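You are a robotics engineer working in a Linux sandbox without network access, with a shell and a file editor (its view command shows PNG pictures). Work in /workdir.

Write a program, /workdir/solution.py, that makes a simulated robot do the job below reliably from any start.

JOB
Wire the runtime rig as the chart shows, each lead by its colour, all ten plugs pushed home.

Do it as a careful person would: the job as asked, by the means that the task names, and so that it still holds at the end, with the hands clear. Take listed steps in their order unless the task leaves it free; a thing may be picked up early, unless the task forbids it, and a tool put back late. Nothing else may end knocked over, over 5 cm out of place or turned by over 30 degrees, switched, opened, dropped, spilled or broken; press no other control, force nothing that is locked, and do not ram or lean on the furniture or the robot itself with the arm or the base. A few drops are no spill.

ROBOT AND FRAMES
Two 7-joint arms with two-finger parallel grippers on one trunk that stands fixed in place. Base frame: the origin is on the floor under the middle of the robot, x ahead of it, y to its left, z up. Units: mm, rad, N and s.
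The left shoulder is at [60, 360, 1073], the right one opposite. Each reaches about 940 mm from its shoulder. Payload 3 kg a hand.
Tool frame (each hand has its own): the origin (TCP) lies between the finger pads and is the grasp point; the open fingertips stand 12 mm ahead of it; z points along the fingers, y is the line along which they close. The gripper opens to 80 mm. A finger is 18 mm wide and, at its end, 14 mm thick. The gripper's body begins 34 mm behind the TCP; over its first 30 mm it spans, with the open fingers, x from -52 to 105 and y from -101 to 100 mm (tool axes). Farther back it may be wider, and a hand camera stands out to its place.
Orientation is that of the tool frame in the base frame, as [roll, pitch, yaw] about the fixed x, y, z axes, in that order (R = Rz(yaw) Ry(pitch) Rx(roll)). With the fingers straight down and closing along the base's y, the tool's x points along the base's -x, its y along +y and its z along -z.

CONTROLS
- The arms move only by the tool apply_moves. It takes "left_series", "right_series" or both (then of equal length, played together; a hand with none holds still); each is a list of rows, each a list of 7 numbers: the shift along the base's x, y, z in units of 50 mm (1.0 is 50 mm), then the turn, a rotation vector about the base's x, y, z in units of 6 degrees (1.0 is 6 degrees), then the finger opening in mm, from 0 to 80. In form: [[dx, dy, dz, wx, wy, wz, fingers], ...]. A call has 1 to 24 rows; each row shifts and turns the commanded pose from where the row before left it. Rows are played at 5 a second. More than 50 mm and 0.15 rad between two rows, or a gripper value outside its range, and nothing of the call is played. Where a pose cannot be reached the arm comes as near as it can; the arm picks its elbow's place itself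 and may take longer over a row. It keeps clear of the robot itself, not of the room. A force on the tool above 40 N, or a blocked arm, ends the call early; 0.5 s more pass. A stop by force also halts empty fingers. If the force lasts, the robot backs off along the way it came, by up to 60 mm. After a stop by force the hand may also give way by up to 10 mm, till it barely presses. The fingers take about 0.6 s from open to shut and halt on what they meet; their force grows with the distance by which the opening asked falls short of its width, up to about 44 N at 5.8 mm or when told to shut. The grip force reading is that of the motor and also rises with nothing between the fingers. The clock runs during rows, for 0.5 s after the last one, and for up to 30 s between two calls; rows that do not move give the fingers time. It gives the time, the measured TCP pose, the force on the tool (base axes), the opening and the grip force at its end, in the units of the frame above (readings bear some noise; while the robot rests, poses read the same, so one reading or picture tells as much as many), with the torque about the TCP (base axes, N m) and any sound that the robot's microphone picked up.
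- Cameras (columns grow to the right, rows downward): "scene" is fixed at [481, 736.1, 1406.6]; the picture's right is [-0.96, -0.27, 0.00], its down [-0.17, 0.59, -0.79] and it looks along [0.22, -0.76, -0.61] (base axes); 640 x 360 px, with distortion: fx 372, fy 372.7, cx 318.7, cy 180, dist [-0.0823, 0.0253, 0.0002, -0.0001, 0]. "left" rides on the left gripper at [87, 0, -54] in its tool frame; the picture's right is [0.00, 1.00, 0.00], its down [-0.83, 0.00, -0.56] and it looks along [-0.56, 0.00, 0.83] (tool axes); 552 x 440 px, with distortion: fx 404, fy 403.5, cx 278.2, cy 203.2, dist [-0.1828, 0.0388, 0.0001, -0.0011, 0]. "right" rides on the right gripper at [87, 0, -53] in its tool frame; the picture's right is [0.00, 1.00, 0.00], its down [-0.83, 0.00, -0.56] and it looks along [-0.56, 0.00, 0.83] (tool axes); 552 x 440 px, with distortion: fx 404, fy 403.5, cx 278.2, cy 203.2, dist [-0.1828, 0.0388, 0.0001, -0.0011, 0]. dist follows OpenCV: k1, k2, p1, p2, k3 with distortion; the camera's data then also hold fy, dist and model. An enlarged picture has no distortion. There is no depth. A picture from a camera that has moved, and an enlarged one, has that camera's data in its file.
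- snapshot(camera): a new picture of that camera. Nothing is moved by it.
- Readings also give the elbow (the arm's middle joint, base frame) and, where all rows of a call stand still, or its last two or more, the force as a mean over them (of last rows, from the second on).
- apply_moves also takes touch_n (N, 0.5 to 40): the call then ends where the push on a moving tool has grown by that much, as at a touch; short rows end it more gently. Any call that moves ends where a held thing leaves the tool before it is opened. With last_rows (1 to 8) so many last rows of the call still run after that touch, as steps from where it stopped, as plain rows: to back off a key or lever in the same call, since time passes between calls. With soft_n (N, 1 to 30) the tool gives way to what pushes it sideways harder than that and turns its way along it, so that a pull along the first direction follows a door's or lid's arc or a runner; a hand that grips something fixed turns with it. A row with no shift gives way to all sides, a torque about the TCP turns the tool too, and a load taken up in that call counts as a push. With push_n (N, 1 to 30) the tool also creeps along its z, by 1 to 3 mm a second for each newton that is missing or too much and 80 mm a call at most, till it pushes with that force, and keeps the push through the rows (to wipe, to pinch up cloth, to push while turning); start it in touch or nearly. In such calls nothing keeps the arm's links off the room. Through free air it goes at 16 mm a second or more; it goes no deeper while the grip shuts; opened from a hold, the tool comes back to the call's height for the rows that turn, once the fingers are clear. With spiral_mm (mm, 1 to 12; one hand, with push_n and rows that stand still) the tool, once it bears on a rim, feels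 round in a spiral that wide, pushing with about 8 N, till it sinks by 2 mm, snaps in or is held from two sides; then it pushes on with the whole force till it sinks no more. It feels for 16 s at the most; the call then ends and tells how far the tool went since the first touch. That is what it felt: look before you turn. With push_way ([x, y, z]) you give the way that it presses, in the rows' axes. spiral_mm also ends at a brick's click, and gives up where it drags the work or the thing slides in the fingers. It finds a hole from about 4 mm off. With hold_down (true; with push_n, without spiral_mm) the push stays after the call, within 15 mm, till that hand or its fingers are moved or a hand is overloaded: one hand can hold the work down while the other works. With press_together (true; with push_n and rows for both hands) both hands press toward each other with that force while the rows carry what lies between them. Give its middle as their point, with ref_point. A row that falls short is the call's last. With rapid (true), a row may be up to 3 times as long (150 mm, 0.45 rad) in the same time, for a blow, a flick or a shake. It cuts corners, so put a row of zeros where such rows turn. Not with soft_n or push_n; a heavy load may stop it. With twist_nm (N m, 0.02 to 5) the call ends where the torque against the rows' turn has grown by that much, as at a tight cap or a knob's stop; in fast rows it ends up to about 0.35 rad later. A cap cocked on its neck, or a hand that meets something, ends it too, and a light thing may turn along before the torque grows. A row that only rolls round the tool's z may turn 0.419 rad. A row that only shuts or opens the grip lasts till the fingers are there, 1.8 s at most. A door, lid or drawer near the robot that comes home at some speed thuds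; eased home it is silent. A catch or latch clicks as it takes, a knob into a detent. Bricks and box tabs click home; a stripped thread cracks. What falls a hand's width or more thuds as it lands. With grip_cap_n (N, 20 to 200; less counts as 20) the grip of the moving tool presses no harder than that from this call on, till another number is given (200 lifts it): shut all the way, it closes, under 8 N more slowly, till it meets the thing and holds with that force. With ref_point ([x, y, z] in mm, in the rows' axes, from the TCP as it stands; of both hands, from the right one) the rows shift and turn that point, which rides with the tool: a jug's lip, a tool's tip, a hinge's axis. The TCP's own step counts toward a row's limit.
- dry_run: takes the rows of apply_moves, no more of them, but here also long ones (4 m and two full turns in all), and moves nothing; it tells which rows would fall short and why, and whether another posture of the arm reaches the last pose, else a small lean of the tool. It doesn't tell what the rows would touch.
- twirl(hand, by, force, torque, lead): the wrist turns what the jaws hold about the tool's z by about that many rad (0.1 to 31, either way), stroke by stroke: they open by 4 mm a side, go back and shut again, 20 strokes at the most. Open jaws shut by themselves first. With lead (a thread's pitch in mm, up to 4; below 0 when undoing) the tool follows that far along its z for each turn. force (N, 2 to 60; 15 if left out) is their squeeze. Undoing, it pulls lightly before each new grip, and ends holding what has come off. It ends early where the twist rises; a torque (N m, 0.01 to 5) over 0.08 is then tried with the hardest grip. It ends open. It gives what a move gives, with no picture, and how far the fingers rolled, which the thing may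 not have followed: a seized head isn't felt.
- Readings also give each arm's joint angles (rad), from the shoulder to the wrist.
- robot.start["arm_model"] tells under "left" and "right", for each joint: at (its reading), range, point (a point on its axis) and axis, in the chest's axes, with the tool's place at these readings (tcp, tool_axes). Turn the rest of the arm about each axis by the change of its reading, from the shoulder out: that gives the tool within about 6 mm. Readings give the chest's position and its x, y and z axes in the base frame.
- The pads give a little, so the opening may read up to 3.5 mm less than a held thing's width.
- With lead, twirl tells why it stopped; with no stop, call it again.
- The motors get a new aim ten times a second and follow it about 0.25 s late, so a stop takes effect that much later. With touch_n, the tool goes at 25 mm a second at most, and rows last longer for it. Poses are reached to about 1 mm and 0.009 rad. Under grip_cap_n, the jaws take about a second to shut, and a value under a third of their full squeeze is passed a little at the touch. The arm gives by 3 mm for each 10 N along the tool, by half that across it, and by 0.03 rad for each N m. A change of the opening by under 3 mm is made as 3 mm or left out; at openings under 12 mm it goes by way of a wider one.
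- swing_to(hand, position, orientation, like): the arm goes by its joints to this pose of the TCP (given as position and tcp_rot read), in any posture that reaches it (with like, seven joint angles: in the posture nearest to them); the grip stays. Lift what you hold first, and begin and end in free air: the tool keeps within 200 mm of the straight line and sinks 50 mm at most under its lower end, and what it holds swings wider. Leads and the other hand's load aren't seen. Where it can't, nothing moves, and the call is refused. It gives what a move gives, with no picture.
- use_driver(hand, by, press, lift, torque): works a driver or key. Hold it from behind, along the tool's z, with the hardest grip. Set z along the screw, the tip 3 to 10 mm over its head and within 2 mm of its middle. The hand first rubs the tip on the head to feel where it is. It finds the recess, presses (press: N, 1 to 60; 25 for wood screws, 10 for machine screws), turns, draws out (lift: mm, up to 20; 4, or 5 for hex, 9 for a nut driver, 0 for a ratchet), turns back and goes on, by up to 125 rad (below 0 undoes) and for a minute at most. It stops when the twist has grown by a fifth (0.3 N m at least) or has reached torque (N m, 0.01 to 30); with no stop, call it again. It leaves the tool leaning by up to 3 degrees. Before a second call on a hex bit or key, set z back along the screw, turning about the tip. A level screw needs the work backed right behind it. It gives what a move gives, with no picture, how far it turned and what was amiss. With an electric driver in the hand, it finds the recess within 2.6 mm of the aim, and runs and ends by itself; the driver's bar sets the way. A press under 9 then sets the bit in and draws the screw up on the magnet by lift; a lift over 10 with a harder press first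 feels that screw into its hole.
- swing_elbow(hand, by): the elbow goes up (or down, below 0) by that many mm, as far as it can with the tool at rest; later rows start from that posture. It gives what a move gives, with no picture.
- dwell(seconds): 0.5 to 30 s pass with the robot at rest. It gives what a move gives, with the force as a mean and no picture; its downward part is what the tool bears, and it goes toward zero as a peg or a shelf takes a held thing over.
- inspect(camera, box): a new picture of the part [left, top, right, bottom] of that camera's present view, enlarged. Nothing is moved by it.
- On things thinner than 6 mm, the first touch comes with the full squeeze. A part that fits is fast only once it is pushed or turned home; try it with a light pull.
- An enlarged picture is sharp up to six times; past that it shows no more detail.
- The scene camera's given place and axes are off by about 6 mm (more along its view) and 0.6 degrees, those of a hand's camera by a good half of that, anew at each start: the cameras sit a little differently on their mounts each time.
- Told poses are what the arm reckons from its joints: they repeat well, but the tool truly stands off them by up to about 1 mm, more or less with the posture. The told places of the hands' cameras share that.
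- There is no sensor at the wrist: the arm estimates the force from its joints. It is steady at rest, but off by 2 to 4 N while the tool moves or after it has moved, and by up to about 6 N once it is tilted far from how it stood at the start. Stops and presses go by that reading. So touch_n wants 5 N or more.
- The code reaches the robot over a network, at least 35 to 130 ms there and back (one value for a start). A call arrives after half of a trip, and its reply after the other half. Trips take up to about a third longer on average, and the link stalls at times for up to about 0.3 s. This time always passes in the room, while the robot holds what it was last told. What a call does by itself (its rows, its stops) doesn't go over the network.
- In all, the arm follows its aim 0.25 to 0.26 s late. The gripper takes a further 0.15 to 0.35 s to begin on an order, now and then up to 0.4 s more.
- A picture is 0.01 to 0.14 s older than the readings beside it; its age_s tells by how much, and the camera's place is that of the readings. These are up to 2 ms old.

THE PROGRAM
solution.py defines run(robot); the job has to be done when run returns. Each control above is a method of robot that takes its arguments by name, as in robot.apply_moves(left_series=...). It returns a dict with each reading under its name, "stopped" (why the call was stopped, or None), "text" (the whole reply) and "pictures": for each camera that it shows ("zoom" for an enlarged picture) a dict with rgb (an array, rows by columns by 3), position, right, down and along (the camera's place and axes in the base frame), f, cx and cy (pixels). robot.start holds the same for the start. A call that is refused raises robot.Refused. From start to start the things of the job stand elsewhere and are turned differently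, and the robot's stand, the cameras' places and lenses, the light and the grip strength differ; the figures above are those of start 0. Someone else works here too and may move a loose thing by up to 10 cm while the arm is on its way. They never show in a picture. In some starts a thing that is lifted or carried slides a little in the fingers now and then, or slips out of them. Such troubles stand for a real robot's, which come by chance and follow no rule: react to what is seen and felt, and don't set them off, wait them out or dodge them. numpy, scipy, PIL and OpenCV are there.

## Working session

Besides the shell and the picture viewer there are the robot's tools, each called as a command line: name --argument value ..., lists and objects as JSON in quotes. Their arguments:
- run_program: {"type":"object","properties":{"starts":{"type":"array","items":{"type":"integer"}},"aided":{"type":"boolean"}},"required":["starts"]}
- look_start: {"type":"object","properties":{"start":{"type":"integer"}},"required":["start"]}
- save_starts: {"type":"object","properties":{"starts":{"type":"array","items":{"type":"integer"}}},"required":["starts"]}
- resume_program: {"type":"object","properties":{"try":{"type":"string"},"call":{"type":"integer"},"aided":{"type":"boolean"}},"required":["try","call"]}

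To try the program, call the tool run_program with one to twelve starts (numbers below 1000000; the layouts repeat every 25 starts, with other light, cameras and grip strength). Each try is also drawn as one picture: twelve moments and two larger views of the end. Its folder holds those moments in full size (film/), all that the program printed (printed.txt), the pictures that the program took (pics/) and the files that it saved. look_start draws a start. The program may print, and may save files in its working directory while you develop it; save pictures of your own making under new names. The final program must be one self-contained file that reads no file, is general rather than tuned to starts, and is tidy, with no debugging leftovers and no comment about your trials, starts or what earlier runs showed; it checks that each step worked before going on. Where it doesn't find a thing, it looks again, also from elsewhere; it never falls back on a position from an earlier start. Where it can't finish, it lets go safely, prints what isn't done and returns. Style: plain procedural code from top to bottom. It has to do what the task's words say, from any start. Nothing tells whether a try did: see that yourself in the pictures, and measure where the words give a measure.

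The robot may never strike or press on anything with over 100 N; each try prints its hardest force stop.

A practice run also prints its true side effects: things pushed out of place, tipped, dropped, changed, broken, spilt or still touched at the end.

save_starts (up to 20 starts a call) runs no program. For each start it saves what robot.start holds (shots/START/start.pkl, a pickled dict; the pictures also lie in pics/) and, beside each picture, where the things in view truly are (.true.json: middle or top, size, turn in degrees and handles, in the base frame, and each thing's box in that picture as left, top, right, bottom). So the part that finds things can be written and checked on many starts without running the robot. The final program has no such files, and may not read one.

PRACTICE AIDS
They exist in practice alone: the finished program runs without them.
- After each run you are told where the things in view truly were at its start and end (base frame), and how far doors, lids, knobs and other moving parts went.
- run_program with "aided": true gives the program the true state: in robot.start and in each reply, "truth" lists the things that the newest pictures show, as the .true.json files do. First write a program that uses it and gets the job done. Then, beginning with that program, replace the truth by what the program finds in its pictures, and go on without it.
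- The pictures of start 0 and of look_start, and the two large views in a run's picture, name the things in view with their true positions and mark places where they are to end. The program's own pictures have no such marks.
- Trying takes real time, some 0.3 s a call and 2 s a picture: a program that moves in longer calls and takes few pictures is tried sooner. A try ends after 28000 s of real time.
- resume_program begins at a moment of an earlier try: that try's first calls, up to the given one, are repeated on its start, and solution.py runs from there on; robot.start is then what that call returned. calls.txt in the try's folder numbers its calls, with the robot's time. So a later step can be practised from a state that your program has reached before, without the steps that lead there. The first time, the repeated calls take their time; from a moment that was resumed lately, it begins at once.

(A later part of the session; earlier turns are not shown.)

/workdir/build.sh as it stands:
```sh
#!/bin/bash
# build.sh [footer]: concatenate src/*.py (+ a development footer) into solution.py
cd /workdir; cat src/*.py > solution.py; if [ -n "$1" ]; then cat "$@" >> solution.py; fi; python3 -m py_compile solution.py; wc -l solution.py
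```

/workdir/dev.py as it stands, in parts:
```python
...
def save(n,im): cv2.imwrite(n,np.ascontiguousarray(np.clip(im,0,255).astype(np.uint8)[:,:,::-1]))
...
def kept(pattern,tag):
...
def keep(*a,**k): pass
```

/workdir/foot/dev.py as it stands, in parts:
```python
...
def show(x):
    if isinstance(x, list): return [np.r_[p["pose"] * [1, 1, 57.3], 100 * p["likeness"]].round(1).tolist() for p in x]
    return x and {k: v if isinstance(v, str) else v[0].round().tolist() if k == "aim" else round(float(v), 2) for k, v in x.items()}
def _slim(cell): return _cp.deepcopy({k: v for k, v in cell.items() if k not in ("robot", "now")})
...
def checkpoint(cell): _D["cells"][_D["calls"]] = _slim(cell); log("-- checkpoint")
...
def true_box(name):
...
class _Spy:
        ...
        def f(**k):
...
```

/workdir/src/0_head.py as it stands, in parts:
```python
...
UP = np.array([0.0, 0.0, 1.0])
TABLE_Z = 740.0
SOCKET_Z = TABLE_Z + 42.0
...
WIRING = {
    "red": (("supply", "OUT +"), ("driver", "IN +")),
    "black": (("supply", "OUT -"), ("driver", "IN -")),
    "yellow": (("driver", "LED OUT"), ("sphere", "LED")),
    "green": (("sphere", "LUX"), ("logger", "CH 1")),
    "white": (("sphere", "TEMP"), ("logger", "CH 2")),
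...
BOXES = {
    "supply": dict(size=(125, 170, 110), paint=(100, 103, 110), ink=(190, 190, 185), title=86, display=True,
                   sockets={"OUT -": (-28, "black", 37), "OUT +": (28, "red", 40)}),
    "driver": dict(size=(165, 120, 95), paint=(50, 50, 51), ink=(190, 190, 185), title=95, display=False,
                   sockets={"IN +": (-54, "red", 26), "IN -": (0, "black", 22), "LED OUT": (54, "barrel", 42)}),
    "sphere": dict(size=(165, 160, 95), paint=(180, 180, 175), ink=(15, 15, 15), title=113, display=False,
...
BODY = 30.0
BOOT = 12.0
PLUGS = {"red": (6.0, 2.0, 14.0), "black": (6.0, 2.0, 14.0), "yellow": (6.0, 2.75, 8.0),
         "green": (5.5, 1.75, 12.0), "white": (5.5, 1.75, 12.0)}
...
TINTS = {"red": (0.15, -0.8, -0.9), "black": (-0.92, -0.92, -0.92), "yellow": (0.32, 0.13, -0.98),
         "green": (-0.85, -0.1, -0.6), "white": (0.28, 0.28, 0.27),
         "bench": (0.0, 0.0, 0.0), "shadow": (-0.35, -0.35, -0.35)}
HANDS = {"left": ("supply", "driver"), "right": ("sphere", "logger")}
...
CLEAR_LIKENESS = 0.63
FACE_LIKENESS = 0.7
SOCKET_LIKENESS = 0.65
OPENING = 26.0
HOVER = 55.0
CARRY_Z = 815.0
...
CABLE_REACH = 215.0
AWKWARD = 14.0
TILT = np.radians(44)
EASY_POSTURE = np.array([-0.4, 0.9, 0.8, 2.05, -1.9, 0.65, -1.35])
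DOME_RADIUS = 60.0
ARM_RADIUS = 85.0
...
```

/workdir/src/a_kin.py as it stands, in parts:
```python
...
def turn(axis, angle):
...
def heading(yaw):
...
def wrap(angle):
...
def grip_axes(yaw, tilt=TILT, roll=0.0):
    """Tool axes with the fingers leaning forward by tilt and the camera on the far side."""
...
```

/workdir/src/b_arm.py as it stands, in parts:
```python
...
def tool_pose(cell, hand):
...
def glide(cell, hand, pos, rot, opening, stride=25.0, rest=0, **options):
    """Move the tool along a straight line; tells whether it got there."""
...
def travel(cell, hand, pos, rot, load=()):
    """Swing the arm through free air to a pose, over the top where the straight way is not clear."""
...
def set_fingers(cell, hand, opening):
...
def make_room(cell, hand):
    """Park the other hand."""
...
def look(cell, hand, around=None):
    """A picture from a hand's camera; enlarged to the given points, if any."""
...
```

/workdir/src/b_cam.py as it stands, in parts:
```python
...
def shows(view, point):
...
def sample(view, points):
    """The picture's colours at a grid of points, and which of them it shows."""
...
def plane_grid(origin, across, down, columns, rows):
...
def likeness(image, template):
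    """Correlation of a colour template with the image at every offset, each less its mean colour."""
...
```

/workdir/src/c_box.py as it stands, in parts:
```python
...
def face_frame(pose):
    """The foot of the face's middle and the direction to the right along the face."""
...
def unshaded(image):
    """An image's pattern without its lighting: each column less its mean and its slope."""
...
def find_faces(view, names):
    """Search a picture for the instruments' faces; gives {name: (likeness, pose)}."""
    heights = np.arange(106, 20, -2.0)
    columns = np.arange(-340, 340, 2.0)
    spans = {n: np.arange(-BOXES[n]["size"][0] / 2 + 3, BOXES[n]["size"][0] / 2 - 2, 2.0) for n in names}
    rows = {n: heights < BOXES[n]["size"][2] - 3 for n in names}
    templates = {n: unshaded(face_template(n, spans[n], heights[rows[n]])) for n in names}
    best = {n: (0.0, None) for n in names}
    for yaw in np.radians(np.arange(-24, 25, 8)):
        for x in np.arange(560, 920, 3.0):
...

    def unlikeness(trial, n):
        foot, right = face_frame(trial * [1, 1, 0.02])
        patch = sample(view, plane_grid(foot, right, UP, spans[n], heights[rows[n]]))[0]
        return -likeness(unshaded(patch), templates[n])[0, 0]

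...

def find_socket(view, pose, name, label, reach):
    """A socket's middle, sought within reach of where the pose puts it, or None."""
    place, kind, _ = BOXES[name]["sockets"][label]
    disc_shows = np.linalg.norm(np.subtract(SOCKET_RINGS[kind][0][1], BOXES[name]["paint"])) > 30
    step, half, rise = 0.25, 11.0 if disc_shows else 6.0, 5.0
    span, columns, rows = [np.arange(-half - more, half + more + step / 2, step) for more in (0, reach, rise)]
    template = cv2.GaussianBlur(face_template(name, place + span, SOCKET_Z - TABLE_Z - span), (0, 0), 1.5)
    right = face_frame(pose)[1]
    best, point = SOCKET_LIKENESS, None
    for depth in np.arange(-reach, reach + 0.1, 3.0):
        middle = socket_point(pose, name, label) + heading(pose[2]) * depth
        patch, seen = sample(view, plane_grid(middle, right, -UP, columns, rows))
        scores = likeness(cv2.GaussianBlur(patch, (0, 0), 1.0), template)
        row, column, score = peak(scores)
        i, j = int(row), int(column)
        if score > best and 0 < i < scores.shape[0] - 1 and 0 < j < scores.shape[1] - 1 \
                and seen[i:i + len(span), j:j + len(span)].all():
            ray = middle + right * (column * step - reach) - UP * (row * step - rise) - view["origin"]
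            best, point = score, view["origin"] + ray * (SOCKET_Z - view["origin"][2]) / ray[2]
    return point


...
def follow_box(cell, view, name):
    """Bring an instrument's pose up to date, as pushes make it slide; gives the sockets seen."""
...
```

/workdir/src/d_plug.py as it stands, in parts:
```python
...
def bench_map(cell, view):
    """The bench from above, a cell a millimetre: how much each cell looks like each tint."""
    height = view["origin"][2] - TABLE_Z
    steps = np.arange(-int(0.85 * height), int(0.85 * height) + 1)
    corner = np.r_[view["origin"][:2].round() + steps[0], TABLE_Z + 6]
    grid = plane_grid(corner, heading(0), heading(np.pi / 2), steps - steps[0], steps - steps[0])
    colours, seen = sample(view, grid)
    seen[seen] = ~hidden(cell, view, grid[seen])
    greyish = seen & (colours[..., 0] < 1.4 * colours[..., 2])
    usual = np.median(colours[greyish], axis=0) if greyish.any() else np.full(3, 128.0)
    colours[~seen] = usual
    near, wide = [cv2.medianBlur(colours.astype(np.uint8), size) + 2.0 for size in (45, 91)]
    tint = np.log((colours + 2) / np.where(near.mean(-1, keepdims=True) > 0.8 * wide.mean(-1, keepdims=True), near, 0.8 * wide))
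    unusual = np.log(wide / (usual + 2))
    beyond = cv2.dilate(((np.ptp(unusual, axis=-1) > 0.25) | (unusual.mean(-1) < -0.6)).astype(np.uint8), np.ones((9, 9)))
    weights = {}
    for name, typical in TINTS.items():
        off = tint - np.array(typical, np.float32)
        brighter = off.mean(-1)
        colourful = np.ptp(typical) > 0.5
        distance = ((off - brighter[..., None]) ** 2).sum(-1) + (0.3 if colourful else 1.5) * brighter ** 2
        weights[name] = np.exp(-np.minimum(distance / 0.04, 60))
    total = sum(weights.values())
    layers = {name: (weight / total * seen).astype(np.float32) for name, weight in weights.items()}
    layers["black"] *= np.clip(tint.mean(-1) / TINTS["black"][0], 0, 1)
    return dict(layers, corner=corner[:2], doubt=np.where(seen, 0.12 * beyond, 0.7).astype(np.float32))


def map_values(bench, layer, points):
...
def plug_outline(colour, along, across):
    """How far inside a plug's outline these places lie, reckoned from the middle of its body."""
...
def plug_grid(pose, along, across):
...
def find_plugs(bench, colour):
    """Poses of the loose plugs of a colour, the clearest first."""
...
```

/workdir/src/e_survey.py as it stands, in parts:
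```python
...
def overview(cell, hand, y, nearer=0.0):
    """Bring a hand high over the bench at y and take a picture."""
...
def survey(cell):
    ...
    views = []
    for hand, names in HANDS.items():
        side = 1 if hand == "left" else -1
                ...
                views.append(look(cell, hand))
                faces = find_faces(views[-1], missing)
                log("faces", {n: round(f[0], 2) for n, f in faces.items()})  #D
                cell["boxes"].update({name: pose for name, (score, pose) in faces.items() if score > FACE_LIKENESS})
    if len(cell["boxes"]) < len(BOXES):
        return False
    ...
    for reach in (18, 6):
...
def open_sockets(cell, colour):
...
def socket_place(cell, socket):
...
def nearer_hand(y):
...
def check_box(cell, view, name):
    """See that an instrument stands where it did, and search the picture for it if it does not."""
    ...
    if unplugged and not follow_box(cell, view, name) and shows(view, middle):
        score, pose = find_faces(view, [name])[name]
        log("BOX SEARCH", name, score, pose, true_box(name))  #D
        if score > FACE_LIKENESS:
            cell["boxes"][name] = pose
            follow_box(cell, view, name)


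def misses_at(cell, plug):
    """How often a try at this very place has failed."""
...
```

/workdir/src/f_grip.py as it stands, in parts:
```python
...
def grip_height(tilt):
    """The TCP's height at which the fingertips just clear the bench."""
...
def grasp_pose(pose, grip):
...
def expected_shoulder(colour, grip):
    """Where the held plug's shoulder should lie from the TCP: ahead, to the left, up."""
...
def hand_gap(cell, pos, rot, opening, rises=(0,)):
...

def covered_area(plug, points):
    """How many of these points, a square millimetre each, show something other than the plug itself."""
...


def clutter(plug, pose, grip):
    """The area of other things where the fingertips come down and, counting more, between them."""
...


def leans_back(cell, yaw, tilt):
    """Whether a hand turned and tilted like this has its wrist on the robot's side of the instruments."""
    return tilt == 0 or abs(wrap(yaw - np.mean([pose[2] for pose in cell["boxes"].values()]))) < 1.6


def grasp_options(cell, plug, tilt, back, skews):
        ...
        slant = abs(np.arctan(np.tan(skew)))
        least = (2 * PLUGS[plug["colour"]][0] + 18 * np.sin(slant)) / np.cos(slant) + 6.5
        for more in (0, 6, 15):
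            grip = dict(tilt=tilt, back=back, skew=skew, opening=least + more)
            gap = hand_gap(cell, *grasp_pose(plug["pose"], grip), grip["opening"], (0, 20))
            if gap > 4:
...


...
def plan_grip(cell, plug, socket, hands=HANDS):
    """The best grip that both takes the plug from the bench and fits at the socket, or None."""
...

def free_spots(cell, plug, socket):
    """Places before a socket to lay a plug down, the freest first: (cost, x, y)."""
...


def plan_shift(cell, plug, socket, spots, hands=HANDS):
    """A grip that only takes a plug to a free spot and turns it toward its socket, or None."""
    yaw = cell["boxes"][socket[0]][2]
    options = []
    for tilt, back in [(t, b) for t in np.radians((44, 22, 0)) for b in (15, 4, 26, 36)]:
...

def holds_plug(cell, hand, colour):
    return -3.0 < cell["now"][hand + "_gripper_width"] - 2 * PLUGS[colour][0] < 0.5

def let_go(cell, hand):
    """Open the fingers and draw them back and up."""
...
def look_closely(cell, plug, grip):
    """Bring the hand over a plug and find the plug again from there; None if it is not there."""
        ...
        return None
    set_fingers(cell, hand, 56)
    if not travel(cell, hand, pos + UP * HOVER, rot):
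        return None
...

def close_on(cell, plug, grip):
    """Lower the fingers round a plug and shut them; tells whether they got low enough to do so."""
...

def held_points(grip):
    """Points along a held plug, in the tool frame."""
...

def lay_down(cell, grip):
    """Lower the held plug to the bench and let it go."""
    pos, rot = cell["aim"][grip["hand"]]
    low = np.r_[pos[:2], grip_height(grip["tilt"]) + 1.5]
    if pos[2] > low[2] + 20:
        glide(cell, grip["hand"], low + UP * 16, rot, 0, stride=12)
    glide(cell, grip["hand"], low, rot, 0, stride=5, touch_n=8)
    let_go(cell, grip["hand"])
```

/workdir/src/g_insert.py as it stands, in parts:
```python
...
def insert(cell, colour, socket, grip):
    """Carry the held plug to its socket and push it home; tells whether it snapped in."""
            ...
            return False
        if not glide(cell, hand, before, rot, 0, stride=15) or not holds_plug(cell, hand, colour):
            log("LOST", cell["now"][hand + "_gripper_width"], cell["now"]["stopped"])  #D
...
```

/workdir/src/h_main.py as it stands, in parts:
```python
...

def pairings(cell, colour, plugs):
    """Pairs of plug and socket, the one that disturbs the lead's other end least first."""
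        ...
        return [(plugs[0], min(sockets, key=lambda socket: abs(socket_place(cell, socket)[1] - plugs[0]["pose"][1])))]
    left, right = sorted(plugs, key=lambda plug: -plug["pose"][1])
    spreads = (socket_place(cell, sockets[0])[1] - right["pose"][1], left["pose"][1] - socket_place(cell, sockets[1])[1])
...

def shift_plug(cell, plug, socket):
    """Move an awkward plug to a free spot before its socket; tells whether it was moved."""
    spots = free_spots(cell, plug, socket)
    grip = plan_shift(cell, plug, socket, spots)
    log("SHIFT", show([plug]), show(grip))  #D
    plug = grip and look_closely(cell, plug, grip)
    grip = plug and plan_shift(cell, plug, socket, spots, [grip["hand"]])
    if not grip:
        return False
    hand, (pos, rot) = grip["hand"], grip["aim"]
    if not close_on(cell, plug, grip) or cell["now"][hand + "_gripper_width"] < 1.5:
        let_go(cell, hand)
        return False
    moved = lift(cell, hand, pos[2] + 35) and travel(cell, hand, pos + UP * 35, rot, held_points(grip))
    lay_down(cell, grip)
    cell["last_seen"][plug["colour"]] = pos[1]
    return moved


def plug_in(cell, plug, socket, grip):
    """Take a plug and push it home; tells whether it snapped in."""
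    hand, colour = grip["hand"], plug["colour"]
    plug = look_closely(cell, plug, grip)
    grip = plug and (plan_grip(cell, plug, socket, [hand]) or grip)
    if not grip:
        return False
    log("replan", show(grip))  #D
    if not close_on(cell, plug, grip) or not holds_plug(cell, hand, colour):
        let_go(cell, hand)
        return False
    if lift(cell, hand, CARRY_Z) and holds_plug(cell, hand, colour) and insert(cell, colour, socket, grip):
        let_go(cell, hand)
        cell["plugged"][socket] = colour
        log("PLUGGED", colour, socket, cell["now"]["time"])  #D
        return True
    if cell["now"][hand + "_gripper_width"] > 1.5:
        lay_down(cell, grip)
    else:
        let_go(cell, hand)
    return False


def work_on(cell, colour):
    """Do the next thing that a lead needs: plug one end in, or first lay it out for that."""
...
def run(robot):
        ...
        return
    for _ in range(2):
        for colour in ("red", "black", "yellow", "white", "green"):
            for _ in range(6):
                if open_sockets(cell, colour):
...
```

View /workdir/tmp/a.png

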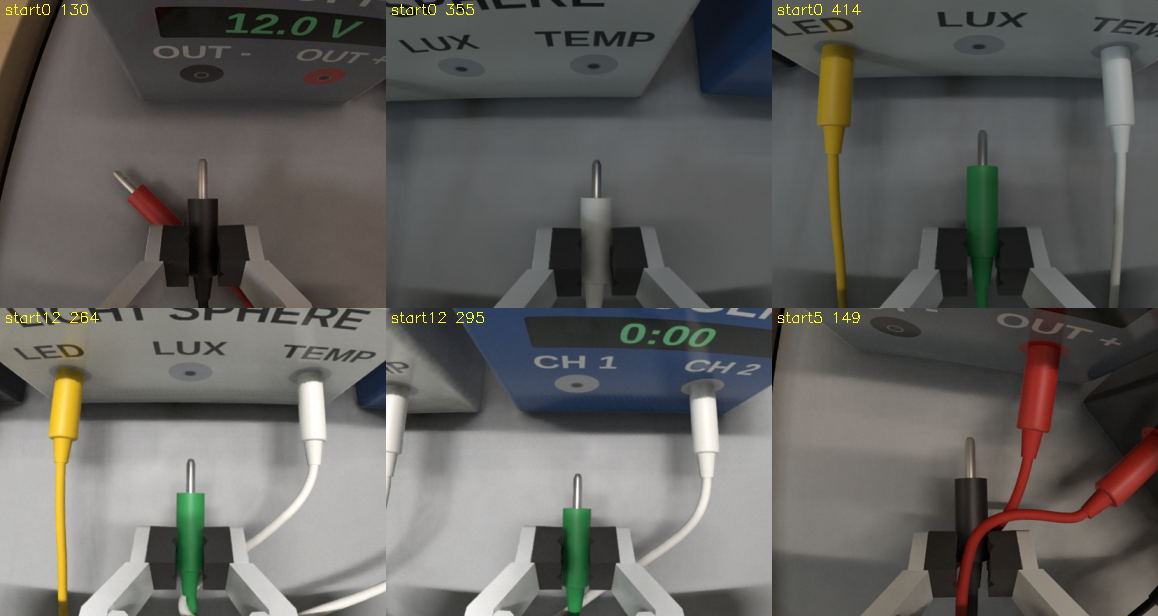

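```bash
cd /workdir
python3 - <<'EOF'
import re
def sub(p,a,b,n=1):
    s=open(p).read(); assert a in s,(p,a); open(p,'w').write(s.replace(a,b,n))
def between(p,a,b,new):
    s=open(p).read(); i=s.index(a); j=s.index(b,i+1) if b else len(s); open(p,'w').write(s[:i]+new+s[j:])

sub('src/0_head.py','FACE_LIKENESS = 0.7\n','FACE_LIKENESS = 0.75\n')
sub('src/0_head.py','AWKWARD = 14.0\n','AWKWARD = 14.0\nLANE = (115.0, 32.0)\nBOX_SLIDE = 42.0\n')
between('src/c_box.py','    def unlikeness(trial, n):','def find_socket','''    def face_patch(trial, n):
        foot, right = face_frame(trial * [1, 1, 0.02])
        return sample(view, plane_grid(foot, right, UP, spans[n], heights[rows[n]]))[0]

    def unlikeness(trial, n):
        return -likeness(unshaded(face_patch(trial, n)), templates[n])[0, 0]

    faces = {}
    for n, (score, pose) in best.items():
        if score > 0:
            first = pose / [1, 1, 0.02]
            fit = minimize(unlikeness, first, args=(n,), method="Nelder-Mead",
                           options=dict(initial_simplex=first + 2 * np.eye(4, 3), xatol=0.1, fatol=1e-3))
            tint = np.log((np.median(face_patch(fit.x, n), axis=(0, 1)) + 5) / np.add(BOXES[n]["paint"], 5))
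            log("face", n, -fit.fun, tint)  #D
            if -fit.fun > FACE_LIKENESS and np.ptp(tint) < 0.7:
                faces[n] = fit.x * [1, 1, 0.02]
    return faces


''')
sub('src/c_box.py','gives {name: (likeness, pose)}.','gives the poses of those that it shows.')
sub('src/e_survey.py','''                faces = find_faces(views[-1], missing)
                log("faces", {n: round(f[0], 2) for n, f in faces.items()})  #D
                cell["boxes"].update({name: pose for name, (score, pose) in faces.items() if score > FACE_LIKENESS})
''','''                cell["boxes"].update(find_faces(views[-1], missing))
''')
sub('src/e_survey.py','''        score, pose = find_faces(view, [name])[name]
        log("BOX SEARCH", name, score, pose, true_box(name))  #D
        if score > FACE_LIKENESS:
            cell["boxes"][name] = pose
            follow_box(cell, view, name)
''','''        log("BOX SEARCH", name, true_box(name))  #D
        cell["boxes"].update(find_faces(view, [name]))
        follow_box(cell, view, name)


def rig_yaw(cell):
    return float(np.median([pose[2] for pose in cell["boxes"].values()]))


def back_up(cell, name):
    """Ease an instrument back with two fingertips until the riser behind it holds it."""
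    pose, yaw = cell["boxes"][name], rig_yaw(cell)
    hand, way, rot, opening = nearer_hand(pose[1]), heading(yaw), grip_axes(yaw), 60.0
    touch = face_frame(pose)[0] + UP * 62 - way * (15 + (opening / 2 + 14) * abs(np.tan(pose[2] - yaw)))
    if not make_room(cell, hand):
        return
    set_fingers(cell, hand, opening)
    if not travel(cell, hand, touch - way * 25, rot) or not glide(cell, hand, touch - way * 2, rot, opening, stride=6):
        return
    idle, force, slide = np.array(cell["now"][hand + "_force"]), 0.0, 0.0
    while force < 28 and slide < BOX_SLIDE and not cell["now"]["stopped"]:
        glide(cell, hand, cell["aim"][hand][0] + way * (3.0 if force < 20 else 2.0), rot, opening)
        force = (idle - cell["now"][hand + "_force"]) @ way
        slide = (tool_pose(cell, hand)[0] - face_frame(pose)[0]) @ way + 15
        log(f"   back {slide:.1f} F {force:.1f}")  #D
    glide(cell, hand, cell["aim"][hand][0] - way * 30, rot, opening, stride=10)
    cell["boxes"][name] = np.r_[pose[:2] + way[:2] * max(slide, 0), yaw if slide > -2 else pose[2]]
    view = overview(cell, hand, pose[1], nearer=25)
    if view is not None:
        check_box(cell, view, name)
    log("BACKED", name, cell["boxes"][name] * [1, 1, 57.3], true_box(name))  #D


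def steady_boxes(cell):
    """Back up the instruments that stand out of line, as they would slide and turn under a plug."""
    def depth(name):
        return cell["boxes"][name][:2] @ heading(rig_yaw(cell))[:2]

    for name in sorted(BOXES, key=depth):
        if depth(name) < max(map(depth, BOXES)) - 4:
            back_up(cell, name)
''')

# plugs: a layer of things without the wide shadows
sub('src/d_plug.py','''    return dict(layers, corner''','''    layers["dark"] = cv2.morphologyEx(layers["black"], cv2.MORPH_TOPHAT, np.ones((17, 17)))
    return dict(layers, corner''')
between('src/f_grip.py','def covered_area','def clutter','''def covered_area(plug, points, colours=WIRING):
    """How many of these points, a square millimetre each, show leads of these colours, the plug itself apart."""
    bench = plug["bench"]
    local = (points - np.r_[plug["pose"][:2], 0]) @ turn(UP, plug["pose"][2])
    inside = plug_outline(plug["colour"], local[..., 0], local[..., 1])
    tail = 0.35 * np.maximum(-local[..., 0] - BODY / 2 - 6, 0)
    area = np.zeros(points.shape[:-1])
    for colour in colours:
        own = inside + (tail if colour in (plug["colour"], "black") else 0) > -1.5
        area += map_values(bench, bench["dark" if colour == "black" else colour], points) * ~own
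    return area


''')
between('src/f_grip.py','def free_spots','def plan_shift','''def in_lane(cell, pose, sockets):
    """Whether a plug lies where the plug and the cable in one of these sockets hang over it."""
    for socket in sockets:
        grasp = np.r_[pose[:2], SOCKET_Z] - heading(pose[2]) * 8
        depth, aside, _ = (socket_place(cell, socket) - grasp) @ turn(UP, cell["boxes"][socket[0]][2])
        if depth < LANE[0] and abs(aside) < LANE[1]:
            return True
    return False


def free_spots(cell, plug, socket):
    """Places on the way to its socket to lay a plug down, the freest first: (cost, x, y)."""
    yaw, point = rig_yaw(cell), socket_place(cell, socket)
    anchors = [socket_place(cell, other) - heading(yaw) * (BODY + BOOT)
               for other in WIRING[plug["colour"]] if other in cell["plugged"]]
    foreign = [other for colour, pair in WIRING.items() for other in pair
               if colour != plug["colour"] or other in cell["plugged"]]
    spots = []
    for depth, aside in [(d, a) for d in (70, 90, 110, 135) for a in range(-200, 201, 8)]:
        pose = np.r_[(point + turn(UP, yaw) @ (-depth, aside, 0))[:2], yaw]
        tail = np.r_[pose[:2], TABLE_Z] - heading(yaw) * (BODY / 2 + BOOT)
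        way = np.linalg.norm(pose[:2] - plug["pose"][:2])
        if way > 12 and all(np.linalg.norm(tail - anchor) < CABLE_REACH - 15 for anchor in anchors):
            area = covered_area(plug, plug_grid(pose, np.arange(-25.0, 30), np.arange(-28.0, 29))).sum()
            lanes = sum(in_lane(cell, pose + np.r_[heading(yaw + np.pi / 2)[:2] * off, 0], foreign) for off in (-6, 0, 6))
            spots.append((0.01 * area + 2 * lanes + 0.008 * abs(aside) + 0.025 * way + (depth > LANE[0]), *pose[:2]))
    return sorted(spots)


''')
sub('src/f_grip.py','''    return tilt == 0 or abs(wrap(yaw - np.mean([pose[2] for pose in cell["boxes"].values()]))) < 1.6''','''    return tilt == 0 or abs(wrap(yaw - rig_yaw(cell))) < 1.6''')
sub('src/f_grip.py','''def plan_shift(cell, plug, socket, spots, hands=HANDS):
    """A grip that only takes a plug to a free spot and turns it toward its socket, or None."""
    yaw = cell["boxes"][socket[0]][2]
''','''def plan_shift(cell, plug, spots, hands=HANDS):
    """A grip that only takes a plug to a free spot and turns it toward the instruments, or None."""
    yaw = rig_yaw(cell)
''')
sub('src/f_grip.py','''    set_fingers(cell, hand, 56)
''','''    wide = [opening for opening in (76, 56, 40) if hand_gap(cell, pos + UP * HOVER, rot, opening) > 6]
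    set_fingers(cell, hand, max(wide + [grip["opening"]]))
''')
between('src/f_grip.py','def close_on','def held_points','''def side_step(cell, plug, grip):
    """How far beside a plug the shut fingers must come down to sweep a hanging cable off it; None if none hangs there."""
    pos, rot = grasp_pose(plug["pose"], grip)
    place = np.r_[pos[:2], plug["pose"][2] + grip["skew"]]
    along, across = np.arange(-10 - 25 * np.tan(grip["tilt"]), 10), np.arange(-75.0, 76)
    areas = covered_area(plug, plug_grid(place, along, across), set(cell["plugged"].values())).sum(axis=1)
    log("corridor", round(areas[abs(across) < grip["opening"] / 2 + 2].sum()))  #D
    if areas[abs(across) < grip["opening"] / 2 + 2].sum() < 12:
        return None
    left = heading(place[2] + np.pi / 2)
    steps = [(areas[abs(across - 1.15 * step) < 19].sum() + 0.3 * abs(step), step) for step in range(-44, 45, 4)
             if hand_gap(cell, pos + left * step + UP * 13, rot, 0, (0, 20, 40)) > 3]
    log("SWEEP", sorted(steps)[:3])  #D
    return left * min(steps)[1] if steps else None


def close_on(cell, plug, grip):
    """Lower the fingers round a plug and shut them; tells whether they got low enough to do so."""
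    hand, opening = grip["hand"], grip["opening"]
    pos, rot = grasp_pose(plug["pose"], grip)
    if Rotation.from_matrix(rot @ tool_pose(cell, hand)[1].T).magnitude() > 0.1:
        set_fingers(cell, hand, opening)
        if not travel(cell, hand, pos + UP * HOVER, rot):
            return False
    aside = side_step(cell, plug, grip)
    if aside is None:
        glide(cell, hand, pos + UP * (HOVER - 5), rot, opening, rest=3)
        near = glide(cell, hand, pos + UP * 16, rot, opening, stride=12)
    else:
        glide(cell, hand, pos + aside + UP * (HOVER - 5), rot, 2, rest=4)
        near = glide(cell, hand, pos + aside + UP * 13, rot, 2, stride=5, touch_n=14) \\
            and glide(cell, hand, pos + UP * 13, rot, 2, stride=5, touch_n=14)
        set_fingers(cell, hand, opening)
        keep("swept", view=look(cell, hand))  #D
    if not near:
        log("not near", tool_pose(cell, hand)[0] - pos, cell["now"][hand + "_force"], cell["now"]["stopped"])  #D
        return False
    glide(cell, hand, pos, rot, opening, stride=5, touch_n=14)
    log("down", tool_pose(cell, hand)[0] - pos, cell["now"][hand + "_force"], bool(cell["now"]["stopped"]))  #D
    if tool_pose(cell, hand)[0][2] > pos[2] + 4.5:
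        return False
    glide(cell, hand, pos, rot, opening)
    set_fingers(cell, hand, 0)
    grip["height"] = tool_pose(cell, hand)[0][2]
    log("shut", cell["now"][hand + "_gripper_width"], cell["now"][hand + "_force"], round(grip["height"] - pos[2], 1))  #D
    return True


def lift(cell, hand, height):
    pos, rot = cell["aim"][hand]
    return glide(cell, hand, np.r_[pos[:2], height], rot, 0, stride=15)


def foreign_area(view, colour, grip):
    """The area of the held plug's body that a cable of another colour covers."""
    pos, rot = view["tool"]
    frame = rot @ grip_axes(np.pi * (abs(grip["skew"]) > 2), grip["tilt"]).T
    frame = rot @ grip_axes(0, grip["tilt"]).T @ turn(UP, np.pi * (abs(grip["skew"]) > 2))
    top = pos + frame @ (expected_shoulder(colour, grip) + UP * 3)
    patch, seen = sample(view, plane_grid(top, frame[:, 0], frame[:, 1], np.arange(4 - BODY, -4, 0.5), np.arange(-4.5, 4.6, 0.5)))
    pixels = view["rgb"][::4, ::4].reshape(-1, 3) + 2.0
    tint = np.log((cv2.GaussianBlur(patch, (0, 0), 1.0) + 2) / np.median(pixels[np.ptp(np.log(pixels), axis=1) < 0.45], axis=0))
    hues = {name: np.subtract(TINTS[name], np.mean(TINTS[name])).round(1) for name in WIRING}
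    gaps = {name: np.linalg.norm(tint - tint.mean(-1, keepdims=True) - hue, axis=-1) for name, hue in hues.items()}
    foreign = seen & (np.min(list(gaps.values()), axis=0) < gaps[colour] - 0.2)
    return 0.25 * cv2.morphologyEx(foreign.astype(np.uint8), cv2.MORPH_OPEN, np.ones((4, 4))).sum()


def take(cell, plug, grip, height):
    """Grip a plug and raise it; where that fails or catches a cable as well, leave it lying."""
    hand = grip["hand"]
    if not close_on(cell, plug, grip) or not holds(cell, grip):
        let_go(cell, hand)
        return False
    if lift(cell, hand, height) and holds(cell, grip):
        view = look(cell, hand)
        keep("lifted", view=view, colour=plug["colour"], grip=grip)  #D
        log("foreign", foreign_area(view, plug["colour"], grip))  #D
        if foreign_area(view, plug["colour"], grip) < 10:
            return True
    lay_down(cell, grip)
    return False


''')
sub('src/f_grip.py','''    frame = rot @ grip_axes(np.pi * (abs(grip["skew"]) > 2), grip["tilt"]).T
''','')
between('src/f_grip.py','def holds_plug','def let_go','''def holds(cell, grip):
    """Whether the fingers stand as far apart as the part of the plug that they were to take is thick."""
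    least, most = grip["thickness"]
    return least < cell["now"][grip["hand"] + "_gripper_width"] < most


''')
sub('src/f_grip.py','''        least = (2 * PLUGS[plug["colour"]][0] + 18 * np.sin(slant)) / np.cos(slant) + 6.5
        for more in (0, 6, 15):
            grip = dict(tilt=tilt, back=back, skew=skew, opening=least + more)
''','''        width = 2 * PLUGS[plug["colour"]][0]
        least = (width + 18 * np.sin(slant)) / np.cos(slant) + 6.5
        for more in (0, 6, 15):
            grip = dict(tilt=tilt, back=back, skew=skew, opening=least + more,
                        thickness=(width - 3 if back < BODY else 2.5, width + 0.5))
''')
between('src/f_grip.py','def lay_down',None,'''def lay_down(cell, grip):
    """Lower the held plug to the bench and let it go."""
    hand = grip["hand"]
    pos, rot = cell["aim"][hand]
    low = np.r_[pos[:2], grip_height(grip["tilt"]) + 1.5]
    if cell["now"][hand + "_gripper_width"] > 1.5:
        if pos[2] > low[2] + 20:
            glide(cell, hand, low + UP * 16, rot, 0, stride=12)
        glide(cell, hand, low, rot, 0, stride=5, touch_n=8)
    let_go(cell, hand)
''')
sub('src/g_insert.py','not holds_plug(cell, hand, colour)','not holds(cell, grip)')
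between('src/h_main.py','def shift_plug','def work_on','''def shift_plug(cell, plug, socket):
    """Move a plug to a free spot on the way to its socket; tells whether it was moved."""
    spots = free_spots(cell, plug, socket)
    grip = plan_shift(cell, plug, spots)
    log("SHIFT", plug["colour"], show([plug]), show(grip))  #D
    plug = grip and look_closely(cell, plug, grip)
    grip = plug and plan_shift(cell, plug, spots, [grip["hand"]])
    if not grip:
        return False
    log("replan", show(grip))  #D
    hand, (pos, rot) = grip["hand"], grip["aim"]
    if not take(cell, plug, grip, pos[2] + 45):
        return False
    moved = travel(cell, hand, pos + UP * 45, rot, held_points(grip))
    lay_down(cell, grip)
    return moved


def plug_in(cell, plug, socket, grip):
    """Take a plug and push it home; tells whether it snapped in."""
    hand, colour = grip["hand"], plug["colour"]
    plug = look_closely(cell, plug, grip)
    grip = plug and (plan_grip(cell, plug, socket, [hand]) or grip)
    log("replan", show(grip))  #D
    if not grip or not take(cell, plug, grip, CARRY_Z):
        return False
    if not insert(cell, colour, socket, grip):
        lay_down(cell, grip)
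        return False
    let_go(cell, hand)
    cell["plugged"][socket] = colour
    log("PLUGGED", colour, socket, cell["now"]["time"])  #D
    return True


def clear_lanes(cell, colour):
    """Move other leads' plugs away from where this lead will hang over them."""
    sockets = open_sockets(cell, colour)
    y = np.mean([socket_place(cell, socket)[1] for socket in sockets])
    for _ in range(3):
        view = overview(cell, nearer_hand(y), y, nearer=40)
        if view is None:
            return
        bench = bench_map(cell, view)
        keep("lanes", view=view, colour=colour, cell=cell)  #D
        others = [other for other in WIRING if other != colour and open_sockets(cell, other) and bench[other].sum() > 200]
        plugs = [dict(plug, bench=bench) for other in others for plug in find_plugs(bench, other)[:2]
                 if plug["likeness"] > CLEAR_LIKENESS and in_lane(cell, plug["pose"], sockets)]
        if not plugs:
            return
        plug = min(plugs, key=lambda found: misses_at(cell, found))
        if not shift_plug(cell, plug, nearest_socket(cell, plug)):
            log("MISS")  #D
            cell["misses"].append(plug["pose"])


''')
between('src/h_main.py','def pairings','    left, right = sorted','''def nearest_socket(cell, plug):
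    return min(open_sockets(cell, plug["colour"]), key=lambda socket: abs(socket_place(cell, socket)[1] - plug["pose"][1]))


def pairings(cell, colour, plugs):
    """Pairs of plug and socket, the one that disturbs the lead's other end least first."""
    sockets = open_sockets(cell, colour)
    if len(plugs) == 1:
        return [(plugs[0], nearest_socket(cell, plugs[0]))]
''')
sub('src/h_main.py','''    for _ in range(2):
        for colour in ("red", "black", "yellow", "white", "green"):
''','''    steady_boxes(cell)
    for _ in range(2):
        for colour in ("red", "black", "yellow", "white", "green"):
            if open_sockets(cell, colour):
                checkpoint(cell)  #D
                clear_lanes(cell, colour)
''')
sub('foot/dev.py','v if isinstance(v, str) else','v if isinstance(v, (str, tuple)) and k != "aim" else')
EOF
cat > t7.py <<'EOF'
from dev import *
import sys
H=list(kept('013*','hand')); out=[]
for k in kept('013*','socket'):
    h=[h for h in H if h['run']==k['run'] and h['call']==k['call']+1][0]
    out.append(f"{k['run'][9:]}:{k['call']}{h['colour'][0]} {foreign_area(k['view'],h['colour'],h['grip']):.0f}")
print(*out,sep=' | ')
out=[]
def log(*a): out.append(' '.join(map(str,a))[:70])
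for k in kept('013*','close'):
    b=bench_map(k['cell'],k['view']); f=find_plugs(b,k['colour'])
    if not f or (k['colour']=='red' and k['call']>70): continue
    p=dict(f[0],bench=b); g=dict(tilt=TILT,back=23,skew=0,opening=24.5); del out[:]
    s=side_step(k['cell'],p,g)
    print(k['run'][9:],k['call'],k['colour'],'clutter %.0f'%clutter(p,p['pose'],g),out[0],'' if s is None else s.round())
EOF
timeout 550 python3 t7.py | (read a; echo $a; paste - -)
```

```text
0:28r 0 | 0:96b 0 | 0:130b 0 | 0:160y 0 | 0:188y 0 | 0:216w 0 | 0:242w 0 | 0:271w 0 | 0:323w 0 | 0:355w 0 | 0:385g 0 | 0:414g 3 | 12:28r 0 | 12:89b 0 | 12:119b 0 | 12:150y 0 | 12:177y 0 | 12:205w 0 | 12:235w 0 | 12:264g 0 | 12:295g 0 | 5:28r 0 | 5:58r 0 | 5:89b 0 | 5:149b 82 | 5:176b 0 | 5:196y 0 | 5:207y 0 | 5:215y 0 | 5:243y 0 | 5:252y 0 | 5:267y 0 | 5:345w 0 | 5:374w 0 | 5:406g 0 | 5:462g 0Traceback (most recent call last):
  File "/workdir/t7.py", line 15, in <module>
    print(k['run'][9:],k['call'],k['colour'],'clutter %.0f'%clutter(p,p['pose'],g),out[0],'' if s is None else s.round())
                                                                                   ~~~^^^
IndexError: list index out of range
```

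```bash
cd /workdir; cat > t7.py <<'EOF'
from dev import *
import sys,dev
out=[]
dev.log=lambda *a: out.append(' '.join(map(str,a))[:70])
for k in kept('013*','close'):
    if (k['colour']=='red' and k['call']>55) or (k['run'][-1]=='5' and k['call']>140): continue
    b=bench_map(k['cell'],k['view']); f=find_plugs(b,k['colour'])
    if not f: continue
    p=dict(f[0],bench=b); g=dict(tilt=TILT,back=23,skew=0,opening=24.5); del out[:]
    s=side_step(k['cell'],p,g)
    print(k['run'][9:],k['call'],k['colour'],'clutter %.0f'%clutter(p,p['pose'],g),out[0],'' if s is None else s.round())
EOF
timeout 550 python3 t7.py | paste - - ; ./build.sh foot/dev.py
```

```text
0 19 red clutter 57 corridor 0 	0 87 black clutter 58 corridor 0 
0 121 black clutter 24 corridor 0 	0 151 yellow clutter 23 corridor 0 
0 179 yellow clutter 20 corridor 0 	0 207 white clutter 18 corridor 0 
0 299 white clutter 17 corridor 0 	0 314 white clutter 12 corridor 0 
0 346 white clutter 16 corridor 36 [-40.  19.   0.]	0 376 green clutter 77 corridor 45 [11. 43.  0.]
0 405 green clutter 106 corridor 127 [-36.  25.   0.]	12 19 red clutter 51 corridor 0 
12 49 red clutter 75 corridor 0 	12 54 red clutter 66 corridor 0 
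12 80 black clutter 65 corridor 0 	12 110 black clutter 85 corridor 2 
12 141 yellow clutter 30 corridor 0 	12 168 yellow clutter 13 corridor 4 
12 196 white clutter 23 corridor 0 	12 226 white clutter 41 corridor 78 [-41.  16.   0.]
12 255 green clutter 46 corridor 104 [-23. -37.  -0.]	12 286 green clutter 132 corridor 181 [-38. -13.  -0.]
5 19 red clutter 65 corridor 0 	5 49 red clutter 38 corridor 0 
5 80 black clutter 99 corridor 0 	5 112 black clutter 103 corridor 40 [-2.  8.  0.]
5 122 black clutter 91 corridor 109 [-4. 15.  0.]	5 134 black clutter 36 corridor 94 [-3. 16.  0.]
5 139 black clutter 21 corridor 126 [-3. 16.  0.]	
1321 solution.py
```

```bash
cd /workdir; cat > t8.py <<'EOF'
from dev import *
import sys
ims=[]
want=[w.split(':') for w in sys.argv[2:]]
for k in kept(sys.argv[1],'close'):
    if [k['run'][9:],str(k['call'])] not in want: continue
    b=bench_map(k['cell'],k['view']); f=find_plugs(b,k['colour']); p=dict(f[0],bench=b)
    G=plug_grid(p['pose'],np.arange(35,-55,-1.),np.arange(50,-50,-1.)).transpose(1,0,2)
    G3=G+UP*746; col=sample(k['view'],G3)[0]
    m=sum(covered_area(p,G,[n])[...,None]*np.array(c) for n,c in dict(red=(255,0,0),black=(0,100,255),yellow=(255,255,0),green=(0,200,0),white=(255,255,255)).items())
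    ims.append(cv2.resize(np.vstack([col,m]).astype(np.float32),None,fx=2,fy=2,interpolation=cv2.INTER_NEAREST))
save('tmp/a.png',np.hstack(ims))
EOF
python3 t8.py '013*' 0:19 0:346 0:376 12:110 12:226 12:286 5:80
```

```text
(no output)
```

View /workdir/tmp/a.png

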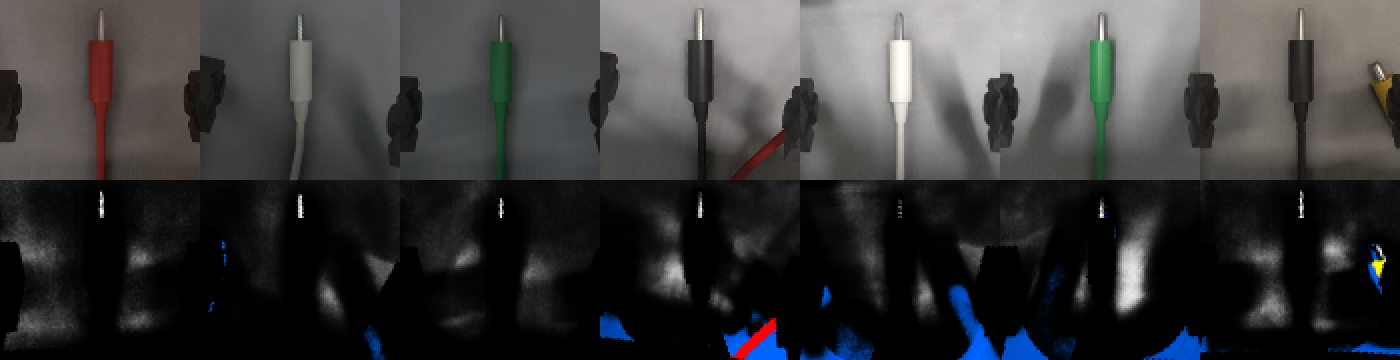

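```bash
cd /workdir; cat > ed.py <<'EOF'
def sub(p,a,b,n=1):
    s=open(p).read(); assert a in s,(p,a); open(p,'w').write(s.replace(a,b,n))
def between(p,a,b,new):
    s=open(p).read(); i=s.index(a); j=s.index(b,i+1) if b else len(s); open(p,'w').write(s[:i]+new+s[j:])
EOF
python3 - <<'EOF'
from ed import *
sub('src/d_plug.py','''    layers["dark"] = cv2.morphologyEx(layers["black"], cv2.MORPH_TOPHAT, np.ones((17, 17)))
    return dict(layers, corner''','''    leads = dict(layers, white=layers["white"] * np.clip(crisp / 0.1 - 1.4, 0, 1),
                 black=layers["black"] * np.clip(crisp / 0.2 - 1.6, 0, 1))
    return dict(layers, leads=leads, corner''')
sub('src/d_plug.py','''    greyish = seen''','''    crisp = cv2.dilate(cv2.morphologyEx(np.log(colours.mean(-1) + 2), cv2.MORPH_GRADIENT, np.ones((3, 3))), np.ones((3, 3)))
    greyish = seen''')
sub('src/d_plug.py','''how much each cell looks like each tint."""''','''how much each cell looks like each tint.

    Under "leads" white and black count only at crisp edges, which patches of light and shadow lack.
    """''')
sub('src/f_grip.py','''        own = inside + (tail if colour in (plug["colour"], "black") else 0) > -1.5
        area += map_values(bench, bench["dark" if colour == "black" else colour], points) * ~own
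''','''        own = inside + (tail if colour == plug["colour"] else 0) > (-3 if colour in ("black", "white") else -1.5)
        area += map_values(bench, bench["leads"][colour], points) * ~own
''')
EOF
python3 t8.py '013*' 0:19 0:346 0:405 12:110 12:168 12:255 5:80; timeout 550 python3 t7.py | paste - - 
```

```text
0 19 red clutter 1 corridor 0 	0 87 black clutter 31 corridor 0 
0 121 black clutter 2 corridor 0 	0 151 yellow clutter 0 corridor 0 
0 179 yellow clutter 0 corridor 0 	0 207 white clutter 0 corridor 0 
0 299 white clutter 0 corridor 2 	0 314 white clutter 0 corridor 3 
0 346 white clutter 0 corridor 2 	0 376 green clutter 1 corridor 2 
0 405 green clutter 68 corridor 49 [-10.   7.   0.]	12 19 red clutter 6 corridor 0 
12 49 red clutter 9 corridor 0 	12 54 red clutter 9 corridor 0 
12 80 black clutter 7 corridor 0 	12 110 black clutter 13 corridor 0 
12 141 yellow clutter 0 corridor 0 	12 168 yellow clutter 1 corridor 1 
12 196 white clutter 0 corridor 0 	12 226 white clutter 3 corridor 2 
12 255 green clutter 4 corridor 40 [ 6. 10.  0.]	12 286 green clutter 10 corridor 15 [-26.  -9.  -0.]
5 19 red clutter 1 corridor 0 	5 49 red clutter 6 corridor 0 
5 80 black clutter 1 corridor 0 	5 112 black clutter 29 corridor 40 [-2.  8.  0.]
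5 122 black clutter 72 corridor 108 [-4. 15.  0.]	5 134 black clutter 1 corridor 91 [-3. 16.  0.]
5 139 black clutter 0 corridor 118 [-3. 16.  0.]	
```

View /workdir/tmp/a.png

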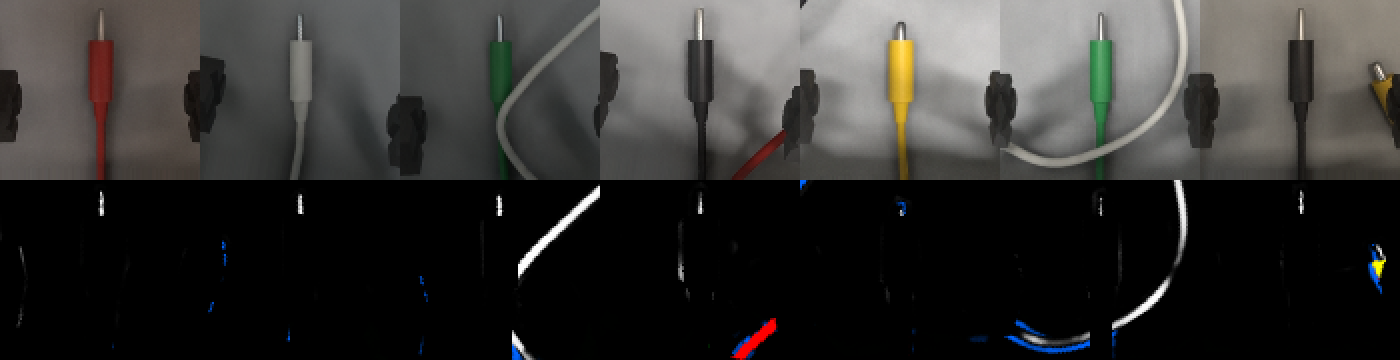

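```bash
cd /workdir; python3 - <<'EOF'
from ed import *
sub('src/f_grip.py','''        own = inside + (tail if colour == plug["colour"] else 0) > (-3 if colour in ("black", "white") else -1.5)
        area += map_values(bench, bench["leads"][colour], points) * ~own
''','''        margin = 3.0 if colour in ("black", "white") else 1.5 if colour == plug["colour"] else -np.inf
        own = inside + tail * (colour == plug["colour"]) > -margin
        area += map_values(bench, bench["leads"][colour], points) * ~own
''')
sub('src/f_grip.py','.sum() < 12:','.sum() < 20:')
EOF
python3 km.py 013_start12 2 0.9 :final; cp tmp/a.png tmp/b1.png;  python3 km.py 013_start0 2 0.9 :final; python3 -c "
import cv2,numpy as np
cv2.imwrite('tmp/a.png',np.vstack([cv2.imread(f) for f in ('tmp/b1.png','tmp/a.png')])[:1188])"
```

```text
(no output)
```

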